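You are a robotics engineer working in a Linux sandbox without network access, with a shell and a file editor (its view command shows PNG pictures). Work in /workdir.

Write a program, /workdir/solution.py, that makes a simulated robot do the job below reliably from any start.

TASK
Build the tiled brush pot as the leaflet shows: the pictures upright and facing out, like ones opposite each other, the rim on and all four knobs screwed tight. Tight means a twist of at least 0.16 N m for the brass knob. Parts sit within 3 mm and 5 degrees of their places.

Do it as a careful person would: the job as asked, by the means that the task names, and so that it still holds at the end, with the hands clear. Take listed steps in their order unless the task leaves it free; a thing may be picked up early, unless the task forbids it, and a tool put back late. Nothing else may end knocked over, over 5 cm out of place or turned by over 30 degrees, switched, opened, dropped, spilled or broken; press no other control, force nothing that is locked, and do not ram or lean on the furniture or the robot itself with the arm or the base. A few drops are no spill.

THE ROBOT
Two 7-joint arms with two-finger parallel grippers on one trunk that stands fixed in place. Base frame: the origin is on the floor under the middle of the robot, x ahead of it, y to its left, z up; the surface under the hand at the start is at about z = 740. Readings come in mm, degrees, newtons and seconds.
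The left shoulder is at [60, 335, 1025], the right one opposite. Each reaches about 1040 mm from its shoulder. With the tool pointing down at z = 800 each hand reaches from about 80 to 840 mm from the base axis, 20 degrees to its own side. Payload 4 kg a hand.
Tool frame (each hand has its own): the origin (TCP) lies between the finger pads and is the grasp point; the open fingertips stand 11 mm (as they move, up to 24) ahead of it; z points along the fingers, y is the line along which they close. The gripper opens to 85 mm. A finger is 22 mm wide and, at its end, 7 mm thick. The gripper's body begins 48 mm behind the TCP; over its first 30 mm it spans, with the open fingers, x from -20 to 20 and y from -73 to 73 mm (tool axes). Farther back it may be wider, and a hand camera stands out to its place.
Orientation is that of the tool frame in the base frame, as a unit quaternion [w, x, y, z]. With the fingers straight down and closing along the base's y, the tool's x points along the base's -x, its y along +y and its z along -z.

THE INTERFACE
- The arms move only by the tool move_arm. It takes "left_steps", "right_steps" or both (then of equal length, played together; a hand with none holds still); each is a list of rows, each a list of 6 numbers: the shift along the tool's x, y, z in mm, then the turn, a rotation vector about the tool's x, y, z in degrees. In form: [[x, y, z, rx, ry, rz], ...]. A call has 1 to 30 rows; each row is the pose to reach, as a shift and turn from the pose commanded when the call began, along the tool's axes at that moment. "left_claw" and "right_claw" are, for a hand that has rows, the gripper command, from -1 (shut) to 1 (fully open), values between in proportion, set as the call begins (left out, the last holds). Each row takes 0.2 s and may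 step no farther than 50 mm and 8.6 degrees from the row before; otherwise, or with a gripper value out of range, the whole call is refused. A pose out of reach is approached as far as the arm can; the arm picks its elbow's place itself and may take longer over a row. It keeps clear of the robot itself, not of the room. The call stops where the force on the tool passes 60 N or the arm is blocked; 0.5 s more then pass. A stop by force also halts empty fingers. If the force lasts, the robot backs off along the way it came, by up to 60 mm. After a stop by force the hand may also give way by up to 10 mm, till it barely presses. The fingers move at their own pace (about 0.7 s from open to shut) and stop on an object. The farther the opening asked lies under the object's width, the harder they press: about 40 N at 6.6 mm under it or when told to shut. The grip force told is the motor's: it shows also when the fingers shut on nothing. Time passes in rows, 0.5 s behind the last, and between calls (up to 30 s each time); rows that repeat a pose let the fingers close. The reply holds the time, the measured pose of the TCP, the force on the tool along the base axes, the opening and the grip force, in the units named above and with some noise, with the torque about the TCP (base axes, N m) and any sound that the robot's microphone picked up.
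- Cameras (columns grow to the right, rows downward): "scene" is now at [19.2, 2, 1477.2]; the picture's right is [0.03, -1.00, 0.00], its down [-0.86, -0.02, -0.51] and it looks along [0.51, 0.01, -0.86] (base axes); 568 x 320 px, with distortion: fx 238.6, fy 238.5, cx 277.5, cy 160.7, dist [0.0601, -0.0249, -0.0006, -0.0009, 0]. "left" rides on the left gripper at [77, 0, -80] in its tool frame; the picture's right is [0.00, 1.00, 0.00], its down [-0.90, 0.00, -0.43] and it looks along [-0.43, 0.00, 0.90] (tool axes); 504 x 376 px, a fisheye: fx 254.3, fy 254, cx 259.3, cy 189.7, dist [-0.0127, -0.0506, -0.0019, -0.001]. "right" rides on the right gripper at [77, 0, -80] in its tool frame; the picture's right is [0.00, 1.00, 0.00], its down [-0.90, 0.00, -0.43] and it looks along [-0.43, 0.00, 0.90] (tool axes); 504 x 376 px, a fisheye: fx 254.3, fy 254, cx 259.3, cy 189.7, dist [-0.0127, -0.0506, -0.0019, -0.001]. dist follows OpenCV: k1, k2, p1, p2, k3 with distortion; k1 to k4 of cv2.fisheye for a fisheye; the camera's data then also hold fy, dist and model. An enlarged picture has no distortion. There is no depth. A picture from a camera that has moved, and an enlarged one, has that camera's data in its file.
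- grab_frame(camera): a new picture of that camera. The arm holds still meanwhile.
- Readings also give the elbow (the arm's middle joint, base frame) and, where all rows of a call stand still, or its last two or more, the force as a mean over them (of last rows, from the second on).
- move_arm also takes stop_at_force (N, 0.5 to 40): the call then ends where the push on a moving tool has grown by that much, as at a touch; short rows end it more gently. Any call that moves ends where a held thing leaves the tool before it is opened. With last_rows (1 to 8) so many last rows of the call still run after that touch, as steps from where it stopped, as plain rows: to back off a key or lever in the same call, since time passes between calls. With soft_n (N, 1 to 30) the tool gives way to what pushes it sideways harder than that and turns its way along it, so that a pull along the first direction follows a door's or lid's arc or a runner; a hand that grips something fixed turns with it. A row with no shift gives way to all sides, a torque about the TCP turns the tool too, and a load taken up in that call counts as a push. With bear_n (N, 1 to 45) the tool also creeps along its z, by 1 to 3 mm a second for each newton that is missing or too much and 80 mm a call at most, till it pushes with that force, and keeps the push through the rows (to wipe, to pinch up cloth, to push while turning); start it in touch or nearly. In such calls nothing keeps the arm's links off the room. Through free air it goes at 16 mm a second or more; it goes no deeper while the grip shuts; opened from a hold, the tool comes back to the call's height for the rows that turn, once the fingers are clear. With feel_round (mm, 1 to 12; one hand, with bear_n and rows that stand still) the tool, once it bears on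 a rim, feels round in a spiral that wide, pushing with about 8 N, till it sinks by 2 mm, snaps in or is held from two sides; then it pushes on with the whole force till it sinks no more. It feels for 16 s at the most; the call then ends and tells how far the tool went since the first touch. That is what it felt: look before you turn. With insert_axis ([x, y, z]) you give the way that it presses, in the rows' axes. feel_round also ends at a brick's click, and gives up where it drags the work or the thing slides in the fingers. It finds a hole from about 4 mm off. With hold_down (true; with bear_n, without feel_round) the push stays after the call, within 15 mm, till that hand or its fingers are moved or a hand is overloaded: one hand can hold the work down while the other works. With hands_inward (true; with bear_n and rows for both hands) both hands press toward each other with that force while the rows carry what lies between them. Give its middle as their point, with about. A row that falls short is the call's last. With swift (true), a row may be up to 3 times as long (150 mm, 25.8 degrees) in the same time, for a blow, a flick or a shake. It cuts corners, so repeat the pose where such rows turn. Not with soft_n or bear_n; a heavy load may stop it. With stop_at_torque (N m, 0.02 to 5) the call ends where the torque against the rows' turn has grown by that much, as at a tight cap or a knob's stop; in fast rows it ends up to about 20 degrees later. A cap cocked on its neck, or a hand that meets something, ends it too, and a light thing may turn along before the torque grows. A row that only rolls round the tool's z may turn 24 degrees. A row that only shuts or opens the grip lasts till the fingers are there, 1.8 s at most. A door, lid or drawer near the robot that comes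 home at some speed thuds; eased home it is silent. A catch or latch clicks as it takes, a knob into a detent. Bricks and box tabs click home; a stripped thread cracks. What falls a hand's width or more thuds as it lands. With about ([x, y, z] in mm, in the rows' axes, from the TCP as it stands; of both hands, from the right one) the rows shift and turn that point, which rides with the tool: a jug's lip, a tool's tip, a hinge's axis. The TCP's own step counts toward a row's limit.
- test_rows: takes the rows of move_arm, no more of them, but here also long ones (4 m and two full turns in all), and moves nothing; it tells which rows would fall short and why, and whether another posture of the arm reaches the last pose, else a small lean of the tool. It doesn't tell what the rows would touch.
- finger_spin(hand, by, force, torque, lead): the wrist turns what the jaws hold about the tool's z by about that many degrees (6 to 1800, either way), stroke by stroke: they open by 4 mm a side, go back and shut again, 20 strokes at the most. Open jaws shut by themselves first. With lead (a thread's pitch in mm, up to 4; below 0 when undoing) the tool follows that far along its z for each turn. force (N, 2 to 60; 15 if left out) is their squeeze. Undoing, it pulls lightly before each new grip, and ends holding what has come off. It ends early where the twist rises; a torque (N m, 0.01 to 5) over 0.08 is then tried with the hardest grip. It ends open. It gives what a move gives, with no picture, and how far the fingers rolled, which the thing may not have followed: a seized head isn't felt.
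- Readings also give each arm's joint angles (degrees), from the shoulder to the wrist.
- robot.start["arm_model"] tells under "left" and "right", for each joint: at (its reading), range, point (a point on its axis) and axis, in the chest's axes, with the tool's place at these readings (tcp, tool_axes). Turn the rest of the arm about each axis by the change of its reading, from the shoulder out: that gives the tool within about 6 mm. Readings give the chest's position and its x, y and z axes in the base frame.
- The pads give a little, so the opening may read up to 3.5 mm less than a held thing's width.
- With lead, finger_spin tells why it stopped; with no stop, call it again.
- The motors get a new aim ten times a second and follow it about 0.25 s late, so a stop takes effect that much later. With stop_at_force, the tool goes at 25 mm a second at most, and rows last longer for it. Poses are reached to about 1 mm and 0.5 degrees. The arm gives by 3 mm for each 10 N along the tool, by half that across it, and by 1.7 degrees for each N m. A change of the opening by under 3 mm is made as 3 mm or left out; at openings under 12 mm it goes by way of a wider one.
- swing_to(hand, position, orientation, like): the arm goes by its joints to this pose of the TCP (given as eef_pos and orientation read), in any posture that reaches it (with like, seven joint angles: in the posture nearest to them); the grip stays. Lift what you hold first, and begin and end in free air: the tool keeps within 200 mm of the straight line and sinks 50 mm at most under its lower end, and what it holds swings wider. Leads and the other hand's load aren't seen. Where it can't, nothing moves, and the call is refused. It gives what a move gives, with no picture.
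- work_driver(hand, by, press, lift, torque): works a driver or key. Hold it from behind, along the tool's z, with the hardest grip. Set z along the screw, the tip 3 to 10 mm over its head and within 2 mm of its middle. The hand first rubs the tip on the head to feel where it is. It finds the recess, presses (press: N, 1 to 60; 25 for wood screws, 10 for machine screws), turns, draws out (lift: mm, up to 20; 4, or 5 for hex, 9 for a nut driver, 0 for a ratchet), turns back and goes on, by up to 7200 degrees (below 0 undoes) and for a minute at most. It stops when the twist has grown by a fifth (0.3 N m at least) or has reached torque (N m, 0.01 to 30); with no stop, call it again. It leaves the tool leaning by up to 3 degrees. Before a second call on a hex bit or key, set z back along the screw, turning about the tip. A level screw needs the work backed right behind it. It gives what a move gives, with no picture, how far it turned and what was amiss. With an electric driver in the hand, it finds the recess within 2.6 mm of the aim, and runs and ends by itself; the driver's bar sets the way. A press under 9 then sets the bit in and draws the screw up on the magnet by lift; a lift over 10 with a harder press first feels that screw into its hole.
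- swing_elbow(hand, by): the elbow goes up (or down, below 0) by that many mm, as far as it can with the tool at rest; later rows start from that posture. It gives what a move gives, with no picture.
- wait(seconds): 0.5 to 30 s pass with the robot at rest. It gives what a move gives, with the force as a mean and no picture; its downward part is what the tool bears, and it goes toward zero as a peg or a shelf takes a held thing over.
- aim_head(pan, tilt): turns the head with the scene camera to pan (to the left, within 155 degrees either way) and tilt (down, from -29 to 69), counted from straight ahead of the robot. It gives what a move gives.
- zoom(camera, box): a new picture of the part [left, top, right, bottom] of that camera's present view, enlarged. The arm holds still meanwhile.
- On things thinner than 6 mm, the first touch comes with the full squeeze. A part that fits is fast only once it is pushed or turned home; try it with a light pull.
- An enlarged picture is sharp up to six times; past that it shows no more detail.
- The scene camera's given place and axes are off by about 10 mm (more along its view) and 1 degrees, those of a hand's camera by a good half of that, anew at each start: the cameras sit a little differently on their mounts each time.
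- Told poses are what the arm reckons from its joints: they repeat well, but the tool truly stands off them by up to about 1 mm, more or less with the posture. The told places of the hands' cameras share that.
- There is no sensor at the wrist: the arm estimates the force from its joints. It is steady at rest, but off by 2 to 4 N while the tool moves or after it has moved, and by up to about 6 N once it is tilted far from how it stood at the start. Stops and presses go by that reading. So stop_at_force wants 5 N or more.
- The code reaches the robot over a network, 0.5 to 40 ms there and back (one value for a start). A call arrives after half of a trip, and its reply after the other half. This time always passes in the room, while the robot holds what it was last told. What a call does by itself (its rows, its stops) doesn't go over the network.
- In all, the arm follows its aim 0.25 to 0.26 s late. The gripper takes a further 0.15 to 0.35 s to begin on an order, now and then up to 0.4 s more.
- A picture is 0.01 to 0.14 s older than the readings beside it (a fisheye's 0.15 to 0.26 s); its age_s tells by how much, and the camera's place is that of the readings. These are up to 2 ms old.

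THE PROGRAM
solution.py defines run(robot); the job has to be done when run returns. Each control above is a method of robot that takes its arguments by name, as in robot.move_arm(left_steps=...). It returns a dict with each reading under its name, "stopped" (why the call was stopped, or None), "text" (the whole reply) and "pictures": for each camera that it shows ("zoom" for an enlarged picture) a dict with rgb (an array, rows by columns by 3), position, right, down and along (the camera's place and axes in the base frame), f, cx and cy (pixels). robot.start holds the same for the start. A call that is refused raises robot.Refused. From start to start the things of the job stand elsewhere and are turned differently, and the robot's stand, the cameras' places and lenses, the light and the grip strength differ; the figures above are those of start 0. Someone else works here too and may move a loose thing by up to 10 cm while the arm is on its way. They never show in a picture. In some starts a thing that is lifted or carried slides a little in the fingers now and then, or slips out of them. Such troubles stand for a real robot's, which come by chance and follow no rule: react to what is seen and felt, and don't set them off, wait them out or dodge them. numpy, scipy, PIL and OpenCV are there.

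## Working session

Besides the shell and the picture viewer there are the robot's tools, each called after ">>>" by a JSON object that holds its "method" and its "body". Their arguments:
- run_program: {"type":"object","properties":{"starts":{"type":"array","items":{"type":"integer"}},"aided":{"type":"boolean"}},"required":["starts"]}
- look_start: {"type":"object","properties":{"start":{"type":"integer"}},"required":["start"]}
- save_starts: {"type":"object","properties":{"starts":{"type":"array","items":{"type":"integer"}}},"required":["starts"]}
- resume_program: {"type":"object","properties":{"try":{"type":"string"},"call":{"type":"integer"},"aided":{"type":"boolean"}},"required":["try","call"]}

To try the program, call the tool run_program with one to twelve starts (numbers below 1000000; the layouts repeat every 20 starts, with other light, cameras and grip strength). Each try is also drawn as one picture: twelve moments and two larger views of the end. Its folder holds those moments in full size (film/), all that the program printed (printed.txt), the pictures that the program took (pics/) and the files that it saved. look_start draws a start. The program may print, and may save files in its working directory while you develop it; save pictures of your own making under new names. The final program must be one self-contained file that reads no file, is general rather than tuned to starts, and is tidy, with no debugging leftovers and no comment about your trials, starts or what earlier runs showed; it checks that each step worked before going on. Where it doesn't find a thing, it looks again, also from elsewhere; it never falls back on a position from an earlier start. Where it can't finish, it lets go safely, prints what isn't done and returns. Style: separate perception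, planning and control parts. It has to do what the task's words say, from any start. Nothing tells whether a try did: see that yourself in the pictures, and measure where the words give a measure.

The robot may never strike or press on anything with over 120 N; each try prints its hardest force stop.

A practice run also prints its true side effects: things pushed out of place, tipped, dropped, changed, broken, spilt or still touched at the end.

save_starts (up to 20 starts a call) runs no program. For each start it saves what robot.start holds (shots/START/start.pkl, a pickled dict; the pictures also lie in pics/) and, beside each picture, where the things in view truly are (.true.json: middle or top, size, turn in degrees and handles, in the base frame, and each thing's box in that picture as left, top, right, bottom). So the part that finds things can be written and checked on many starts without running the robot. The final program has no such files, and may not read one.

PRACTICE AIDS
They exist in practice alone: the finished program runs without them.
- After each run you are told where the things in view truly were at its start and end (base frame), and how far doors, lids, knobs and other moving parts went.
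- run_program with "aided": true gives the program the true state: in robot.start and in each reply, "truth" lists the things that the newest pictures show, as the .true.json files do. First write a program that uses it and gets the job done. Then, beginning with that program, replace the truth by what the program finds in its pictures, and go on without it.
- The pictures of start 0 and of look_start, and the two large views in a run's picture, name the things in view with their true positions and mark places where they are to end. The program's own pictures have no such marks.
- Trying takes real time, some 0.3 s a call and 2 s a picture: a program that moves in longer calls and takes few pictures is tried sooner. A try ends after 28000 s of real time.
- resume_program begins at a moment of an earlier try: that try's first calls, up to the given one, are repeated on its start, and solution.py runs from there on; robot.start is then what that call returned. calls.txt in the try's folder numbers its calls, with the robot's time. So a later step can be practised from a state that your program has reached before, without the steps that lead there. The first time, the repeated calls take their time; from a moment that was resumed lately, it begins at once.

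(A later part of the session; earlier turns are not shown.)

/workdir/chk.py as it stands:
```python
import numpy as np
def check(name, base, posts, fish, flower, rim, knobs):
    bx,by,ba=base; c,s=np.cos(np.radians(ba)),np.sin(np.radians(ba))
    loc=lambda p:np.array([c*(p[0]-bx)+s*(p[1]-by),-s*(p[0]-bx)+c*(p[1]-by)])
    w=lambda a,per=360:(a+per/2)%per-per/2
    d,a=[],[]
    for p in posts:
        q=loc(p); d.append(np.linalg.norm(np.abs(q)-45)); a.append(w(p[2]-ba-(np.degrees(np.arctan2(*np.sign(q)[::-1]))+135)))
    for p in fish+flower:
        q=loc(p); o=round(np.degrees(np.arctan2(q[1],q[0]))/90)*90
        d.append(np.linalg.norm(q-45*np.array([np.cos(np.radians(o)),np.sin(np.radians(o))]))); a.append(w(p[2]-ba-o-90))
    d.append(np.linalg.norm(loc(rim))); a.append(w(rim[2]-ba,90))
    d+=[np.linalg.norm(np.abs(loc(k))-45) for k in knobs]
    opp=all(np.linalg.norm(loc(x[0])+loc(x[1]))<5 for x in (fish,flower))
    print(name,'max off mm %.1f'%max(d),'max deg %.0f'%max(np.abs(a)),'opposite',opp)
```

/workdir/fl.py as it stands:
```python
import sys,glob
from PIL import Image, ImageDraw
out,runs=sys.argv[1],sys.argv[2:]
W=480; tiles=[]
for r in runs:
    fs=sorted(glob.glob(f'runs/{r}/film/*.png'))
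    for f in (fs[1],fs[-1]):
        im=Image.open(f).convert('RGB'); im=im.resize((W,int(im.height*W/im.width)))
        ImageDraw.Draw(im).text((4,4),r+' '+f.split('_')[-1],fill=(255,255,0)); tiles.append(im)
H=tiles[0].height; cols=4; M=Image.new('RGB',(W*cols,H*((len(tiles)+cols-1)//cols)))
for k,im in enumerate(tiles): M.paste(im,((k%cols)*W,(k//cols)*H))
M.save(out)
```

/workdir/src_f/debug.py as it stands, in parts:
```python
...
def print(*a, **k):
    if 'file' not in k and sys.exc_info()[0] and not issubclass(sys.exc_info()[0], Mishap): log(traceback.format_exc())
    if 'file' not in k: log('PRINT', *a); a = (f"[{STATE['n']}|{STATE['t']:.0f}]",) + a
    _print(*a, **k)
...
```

>>> {"method": "run_program", "body": {"starts": [111,112,113,115,117]}}

```text
start 111: the program ran to its end; ended at 1927 s after 815 calls; force stops 0; side effects: none; picture: runs/061_start111/film.png
truly, at the start (base frame, mm): pot base middle [571.0, -9.0, 809.0], turned 108.0 degrees; grooved post middle [402.0, 127.0, 804.0], turned -86.0 degrees; tall fish tile middle [358.0, -265.0, 802.0], turned -95.0 degrees; grooved post middle [464.0, 132.0, 804.0], turned 4.0 degrees; tall flower tile middle [420.0, -271.0, 802.0], turned -95.0 degrees; grooved post middle [526.0, 137.0, 804.0], turned -86.0 degrees; tall fish tile middle [482.0, -276.0, 802.0], turned -95.0 degrees; grooved post middle [588.0, 142.0, 804.0], turned -176.0 degrees; tall flower tile middle [543.0, -282.0, 802.0], turned -95.0 degrees; square rim middle [525.0, 360.0, 746.0], turned 69.0 degrees; brass knob middle [401.0, -362.0, 749.0], turned 166.0 degrees; brass knob middle [403.0, -3.0, 749.0], turned 141.0 degrees; brass knob middle [469.0, -521.0, 749.0], turned -115.0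 degrees; brass knob middle [456.0, -425.0, 749.0], turned -30.0 degrees; tile rack middle [451.0, -274.0, 759.0], turned -95.0 degrees; peg stand middle [495.0, 135.0, 757.0], turned -86.0 degrees
truly, at the end (base frame, mm): pot base middle [568.0, -8.0, 809.0], turned 106.0 degrees; grooved post middle [512.0, 23.0, 804.0], turned -74.0 degrees; tall fish tile middle [611.0, 4.0, 807.0], turned 106.0 degrees; grooved post middle [536.0, -64.0, 804.0], turned 16.0 degrees; tall flower tile middle [556.0, 35.0, 807.0], turned -164.0 degrees; grooved post middle [599.0, 47.0, 804.0], turned -164.0 degrees; tall fish tile middle [524.0, -20.0, 807.0], turned -74.0 degrees; grooved post middle [624.0, -40.0, 804.0], turned 106.0 degrees; tall flower tile middle [581.0, -52.0, 807.0], turned 16.0 degrees; square rim middle [568.0, -9.0, 863.0], turned 16.0 degrees; brass knob middle [512.0, 22.0, 878.0], turned -168.0 degrees; brass knob middle [537.0, -64.0, 878.0], turned 104.0 degrees; brass knob middle [623.0, -39.0, 878.0], turned -76.0 degrees; brass knob middle [599.0, 47.0, 878.0], turned 15.0 degrees; unfired yellow dish middle [384.0, 540.0, 750.0], turned -83.0 degrees; unfired yellow dish middle [471.0, 540.0, 750.0], turned -95.0 degrees
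The pot is built; its knobs bore twists of [0.26, 0.3, 0.3, 0.3] N m.

start 112: the program ran to its end; ended at 2027 s after 858 calls; force stops 0; side effects: none; picture: runs/061_start112/film.png
truly, at the start (base frame, mm): pot base middle [640.0, -83.0, 809.0], turned -171.0 degrees; grooved post middle [475.0, 191.0, 804.0], turned -119.0 degrees; tall fish tile middle [512.0, -334.0, 802.0], turned -75.0 degrees; grooved post middle [529.0, 162.0, 804.0], turned -29.0 degrees; tall flower tile middle [572.0, -318.0, 802.0], turned -75.0 degrees; grooved post middle [583.0, 132.0, 804.0], turned -119.0 degrees; tall fish tile middle [632.0, -302.0, 802.0], turned -75.0 degrees; grooved post middle [638.0, 102.0, 804.0], turned 151.0 degrees; tall flower tile middle [692.0, -286.0, 802.0], turned -75.0 degrees; square rim middle [614.0, 354.0, 746.0], turned 99.0 degrees; brass knob middle [531.0, -199.0, 749.0], turned -78.0 degrees; brass knob middle [392.0, -219.0, 749.0], turned -55.0 degrees; brass knob middle [505.0, -7.0, 749.0], turned -156.0 degrees; brass knob middle [504.0, -506.0, 749.0], turned 135.0 degrees; peg stand middle [556.0, 147.0, 757.0], turned -119.0 degrees; tile rack middle [602.0, -310.0, 759.0], turned -75.0 degrees
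truly, at the end (base frame, mm): pot base middle [628.0, -93.0, 809.0], turned -173.0 degrees; grooved post middle [679.0, -132.0, 804.0], turned 97.0 degrees; tall fish tile middle [673.0, -88.0, 807.0], turned 97.0 degrees; grooved post middle [589.0, -144.0, 804.0], turned 7.0 degrees; tall flower tile middle [635.0, -138.0, 807.0], turned 7.0 degrees; grooved post middle [577.0, -54.0, 804.0], turned -83.0 degrees; tall fish tile middle [583.0, -98.0, 807.0], turned -82.0 degrees; grooved post middle [668.0, -43.0, 804.0], turned -173.0 degrees; tall flower tile middle [623.0, -48.0, 807.0], turned -173.0 degrees; square rim middle [628.0, -94.0, 863.0], turned 97.0 degrees; brass knob middle [589.0, -143.0, 878.0], turned -88.0 degrees; brass knob middle [667.0, -43.0, 878.0], turned -22.0 degrees; brass knob middle [578.0, -54.0, 878.0], turned 179.0 degrees; brass knob middle [678.0, -132.0, 878.0], turned 150.0 degrees; unfired yellow dish middle [434.0, 540.0, 750.0], turned -83.0 degrees; unfired yellow dish middle [521.0, 540.0, 750.0], turned -95.0 degrees
Looking again: the post slipped out of the fingers.
The pot is built; its knobs bore twists of [0.3, 0.3, 0.3, 0.3] N m.

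start 113: the program ran to its end; ended at 2184 s after 950 calls; force stops 0; side effects: none; picture: runs/061_start113/film.png
truly, at the start (base frame, mm): pot base middle [594.0, -7.0, 809.0], turned 8.0 degrees; grooved post middle [524.0, 181.0, 804.0], turned -88.0 degrees; tall fish tile middle [432.0, -154.0, 802.0], turned -90.0 degrees; grooved post middle [586.0, 183.0, 804.0], turned 2.0 degrees; tall flower tile middle [494.0, -154.0, 802.0], turned -90.0 degrees; grooved post middle [647.0, 186.0, 804.0], turned -88.0 degrees; tall fish tile middle [556.0, -154.0, 802.0], turned -90.0 degrees; grooved post middle [709.0, 188.0, 804.0], turned -178.0 degrees; tall flower tile middle [618.0, -155.0, 802.0], turned -90.0 degrees; square rim middle [617.0, 394.0, 746.0], turned 98.0 degrees; brass knob middle [626.0, -326.0, 749.0], turned -28.0 degrees; brass knob middle [744.0, -118.0, 749.0], turned 47.0 degrees; brass knob middle [695.0, -194.0, 749.0], turned 83.0 degrees; brass knob middle [539.0, -386.0, 749.0], turned 86.0 degrees; tile rack middle [525.0, -154.0, 759.0], turned -90.0 degrees; peg stand middle [616.0, 184.0, 757.0], turned -88.0 degrees
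truly, at the end (base frame, mm): pot base middle [593.0, -2.0, 809.0], turned 5.0 degrees; grooved post middle [543.0, 38.0, 804.0], turned -83.0 degrees; tall fish tile middle [638.0, 2.0, 807.0], turned 95.0 degrees; grooved post middle [552.0, -51.0, 804.0], turned 5.0 degrees; tall flower tile middle [589.0, 43.0, 807.0], turned -175.0 degrees; grooved post middle [634.0, 47.0, 804.0], turned -174.0 degrees; tall fish tile middle [548.0, -6.0, 807.0], turned -85.0 degrees; grooved post middle [642.0, -42.0, 804.0], turned 96.0 degrees; tall flower tile middle [597.0, -47.0, 807.0], turned 6.0 degrees; square rim middle [592.0, -3.0, 863.0], turned 95.0 degrees; brass knob middle [552.0, -51.0, 878.0], turned 5.0 degrees; brass knob middle [544.0, 38.0, 878.0], turned 101.0 degrees; brass knob middle [642.0, -43.0, 878.0], turned 72.0 degrees; brass knob middle [633.0, 47.0, 878.0], turned 87.0 degrees; unfired yellow dish middle [434.0, 590.0, 750.0], turned -83.0 degrees; unfired yellow dish middle [521.0, 590.0, 750.0], turned -95.0 degrees
Looking again: the knob slipped out of the fingers.
The pot is built; its knobs bore twists of [0.26, 0.3, 0.3, 0.26] N m.

start 115: the program ran to its end; ended at 2187 s after 917 calls; force stops 0; side effects: none; picture: runs/061_start115/film.png
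truly, at the start (base frame, mm): pot base middle [547.0, 28.0, 809.0], turned -94.0 degrees; grooved post middle [357.0, 187.0, 804.0], turned -96.0 degrees; tall fish tile middle [413.0, -276.0, 802.0], turned -108.0 degrees; grooved post middle [419.0, 180.0, 804.0], turned -6.0 degrees; tall flower tile middle [472.0, -295.0, 802.0], turned -108.0 degrees; grooved post middle [481.0, 174.0, 804.0], turned -96.0 degrees; tall fish tile middle [531.0, -314.0, 802.0], turned -108.0 degrees; grooved post middle [542.0, 168.0, 804.0], turned 174.0 degrees; tall flower tile middle [590.0, -334.0, 802.0], turned -108.0 degrees; square rim middle [530.0, 354.0, 746.0], turned -28.0 degrees; brass knob middle [433.0, -10.0, 749.0], turned -122.0 degrees; brass knob middle [516.0, -457.0, 749.0], turned -132.0 degrees; brass knob middle [405.0, -164.0, 749.0], turned 29.0 degrees; brass knob middle [622.0, -502.0, 749.0], turned -146.0 degrees; tile rack middle [501.0, -305.0, 759.0], turned -108.0 degrees; peg stand middle [450.0, 177.0, 757.0], turned -96.0 degrees
truly, at the end (base frame, mm): pot base middle [545.0, 27.0, 809.0], turned -96.0 degrees; grooved post middle [495.0, -12.0, 804.0], turned -8.0 degrees; tall fish tile middle [590.0, 23.0, 807.0], turned 84.0 degrees; grooved post middle [585.0, -22.0, 804.0], turned 84.0 degrees; tall flower tile middle [550.0, 73.0, 807.0], turned 173.0 degrees; grooved post middle [505.0, 78.0, 804.0], turned -96.0 degrees; tall fish tile middle [501.0, 33.0, 807.0], turned -97.0 degrees; grooved post middle [595.0, 67.0, 804.0], turned 174.0 degrees; tall flower tile middle [539.0, -17.0, 807.0], turned -7.0 degrees; square rim middle [544.0, 27.0, 863.0], turned -96.0 degrees; brass knob middle [505.0, 77.0, 878.0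], turned -167.0 degrees; brass knob middle [584.0, -22.0, 878.0], turned -135.0 degrees; brass knob middle [495.0, -12.0, 878.0], turned 23.0 degrees; brass knob middle [594.0, 67.0, 878.0], turned -92.0 degrees; unfired yellow dish middle [384.0, 540.0, 750.0], turned -83.0 degrees; unfired yellow dish middle [471.0, 540.0, 750.0], turned -95.0 degrees
Looking again: the post slipped out of the fingers.
Looking again: the knob is not where it was.
The pot is built; its knobs bore twists of [0.3, 0.26, 0.3, 0.26] N m.

start 117: the program ran to its end; ended at 1987 s after 832 calls; force stops 0; side effects: none; picture: runs/061_start117/film.png
truly, at the start (base frame, mm): pot base middle [576.0, -54.0, 809.0], turned -66.0 degrees; grooved post middle [466.0, 117.0, 804.0], turned -99.0 degrees; tall fish tile middle [393.0, -235.0, 802.0], turned -87.0 degrees; grooved post middle [527.0, 107.0, 804.0], turned -9.0 degrees; tall flower tile middle [455.0, -232.0, 802.0], turned -87.0 degrees; grooved post middle [589.0, 98.0, 804.0], turned -99.0 degrees; tall fish tile middle [516.0, -229.0, 802.0], turned -87.0 degrees; grooved post middle [650.0, 88.0, 804.0], turned 171.0 degrees; tall flower tile middle [578.0, -226.0, 802.0], turned -87.0 degrees; square rim middle [589.0, 241.0, 746.0], turned -177.0 degrees; brass knob middle [353.0, -118.0, 749.0], turned -128.0 degrees; brass knob middle [586.0, -442.0, 749.0], turned -44.0 degrees; brass knob middle [469.0, -494.0, 749.0], turned 33.0 degrees; brass knob middle [667.0, -259.0, 749.0], turned 118.0 degrees; peg stand middle [558.0, 102.0, 757.0], turned -99.0 degrees; tile rack middle [486.0, -231.0, 759.0], turned -87.0 degrees
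truly, at the end (base frame, mm): pot base middle [573.0, -55.0, 809.0], turned -68.0 degrees; grooved post middle [632.0, -79.0, 804.0], turned 112.0 degrees; tall fish tile middle [615.0, -37.0, 807.0], turned 112.0 degrees; grooved post middle [598.0, 4.0, 804.0], turned -158.0 degrees; tall flower tile middle [556.0, -12.0, 807.0], turned -158.0 degrees; grooved post middle [548.0, -113.0, 804.0], turned 23.0 degrees; tall fish tile middle [530.0, -71.0, 807.0], turned -68.0 degrees; grooved post middle [514.0, -30.0, 804.0], turned -68.0 degrees; tall flower tile middle [590.0, -96.0, 807.0], turned 22.0 degrees; square rim middle [574.0, -56.0, 863.0], turned 112.0 degrees; brass knob middle [631.0, -80.0, 878.0], turned -164.0 degrees; brass knob middle [598.0, 4.0, 878.0], turned -24.0 degrees; brass knob middle [514.0, -30.0, 878.0], turned 67.0 degrees; brass knob middle [548.0, -113.0, 878.0], turned 110.0 degrees; unfired teal cup middle [469.0, 580.0, 762.0], turned -95.0 degrees; unfired yellow dish middle [384.0, 490.0, 750.0], turned -83.0 degrees
The pot is built; its knobs bore twists of [0.3, 0.3, 0.3, 0.3] N m.
```

```bash
cd /workdir && cmp solution.py final_f.py && cmp solution.py runs/061_start117/solution.py && echo same && python - <<'EOF'
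from chk import check
check(111,(568,-8,106),[(512,23,-74),(536,-64,16),(599,47,-164),(624,-40,106)],[(611,4,106),(524,-20,-74)],[(556,35,-164),(581,-52,16)],(568,-9,16),[(512,22),(537,-64),(623,-39),(599,47)])
check(112,(628,-93,-173),[(679,-132,97),(589,-144,7),(577,-54,-83),(668,-43,-173)],[(673,-88,97),(583,-98,-82)],[(635,-138,7),(623,-48,-173)],(628,-94,97),[(589,-143),(667,-43),(578,-54),(678,-132)])
check(113,(593,-2,5),[(543,38,-83),(552,-51,5),(634,47,-174),(642,-42,96)],[(638,2,95),(548,-6,-85)],[(589,43,-175),(597,-47,6)],(592,-3,95),[(552,-51),(544,38),(642,-43),(633,47)])
check(115,(545,27,-96),[(495,-12,-8),(585,-22,84),(505,78,-96),(595,67,174)],[(590,23,84),(501,33,-97)],[(550,73,173),(539,-17,-7)],(544,27,-96),[(505,77),(584,-22),(495,-12),(594,67)])
check(117,(573,-55,-68),[(632,-79,112),(598,4,-158),(548,-113,23),(514,-30,-68)],[(615,-37,112),(530,-71,-68)],[(556,-12,-158),(590,-96,22)],(574,-56,112),[(631,-80),(598,4),(514,-30),(548,-113)])
EOF
python fl.py m.png 061_start111 061_start112 061_start113 061_start115 061_start117
```

```text
same
111 max off mm 1.2 max deg 0 opposite True
112 max off mm 1.6 max deg 1 opposite True
113 max off mm 1.5 max deg 2 opposite True
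115 max off mm 1.5 max deg 2 opposite True
117 max off mm 1.5 max deg 1 opposite True
```

View /workdir/m.png

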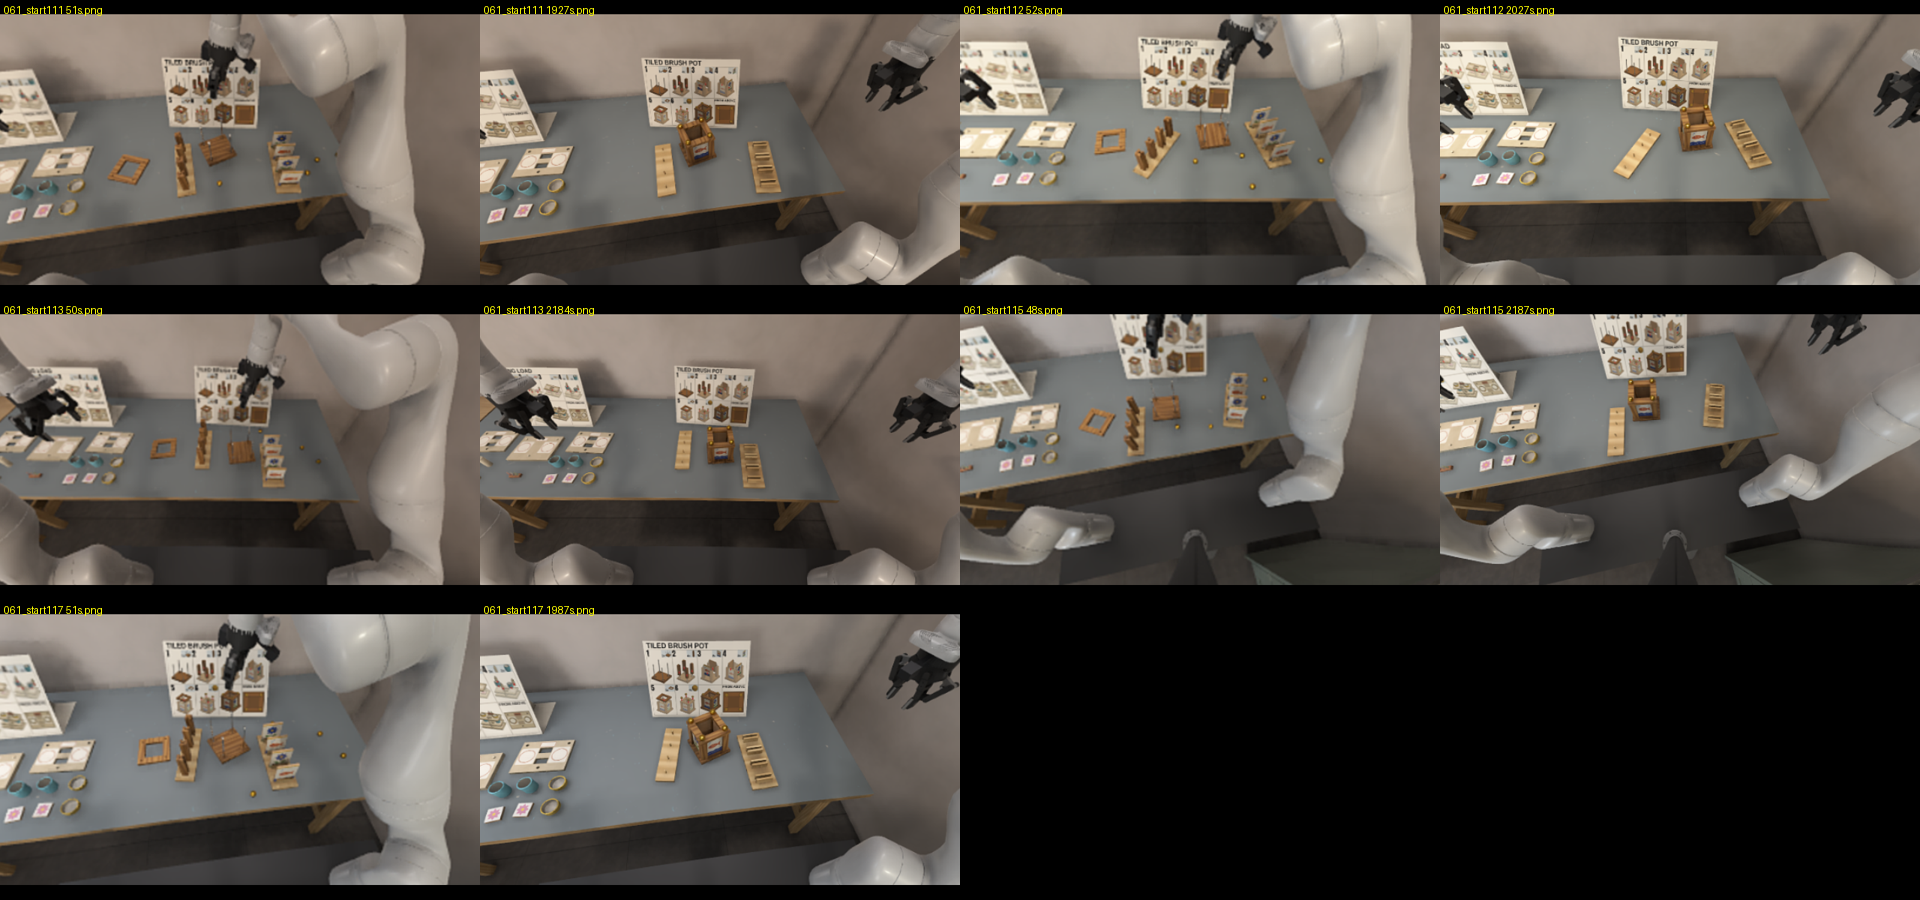

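```bash
cd /workdir && grep -nE "^(import|from) " solution.py; echo ---; grep -nEi "\bopen\(|pickle|imwrite|imread|truth|debug|TODO|trial|start [0-9]|earlier run|sleep" solution.py; echo ---; grep -n "print(" solution.py; python -c "import solution; print(callable(solution.run))"; cmp solution.py runs/061_start117/solution.py && echo "identical to the last run's file"
```

```text
8:import contextlib
9:import functools
10:import heapq
11:import itertools
12:from dataclasses import dataclass, replace
14:import cv2
15:import numpy as np
16:from scipy import ndimage
17:from scipy.optimize import least_squares
18:from scipy.spatial.transform import Rotation
---
---
1269:    def footprint(tool):
1273:        return gap_at(tool) >= min(wanted, *(gap - 1 + 0.2 * np.abs(footprint(tool) - end).max() for end, gap in ends))
1276:    ends = [(footprint(tool), gap_at(tool)) for tool in (start, goal)]
2261:                print(f'Looking again: {mishap}.')
2602:        print(f'The pot is built; its knobs bore twists of {[knob.twist for knob in builder.knobs]} N m.')
2606:        print(f'Not done: {count} knob(s) not tight.' if kind == 'twist' else f'Not done: {count} {name}(s) not in place.')
True
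identical to the last run's file
```

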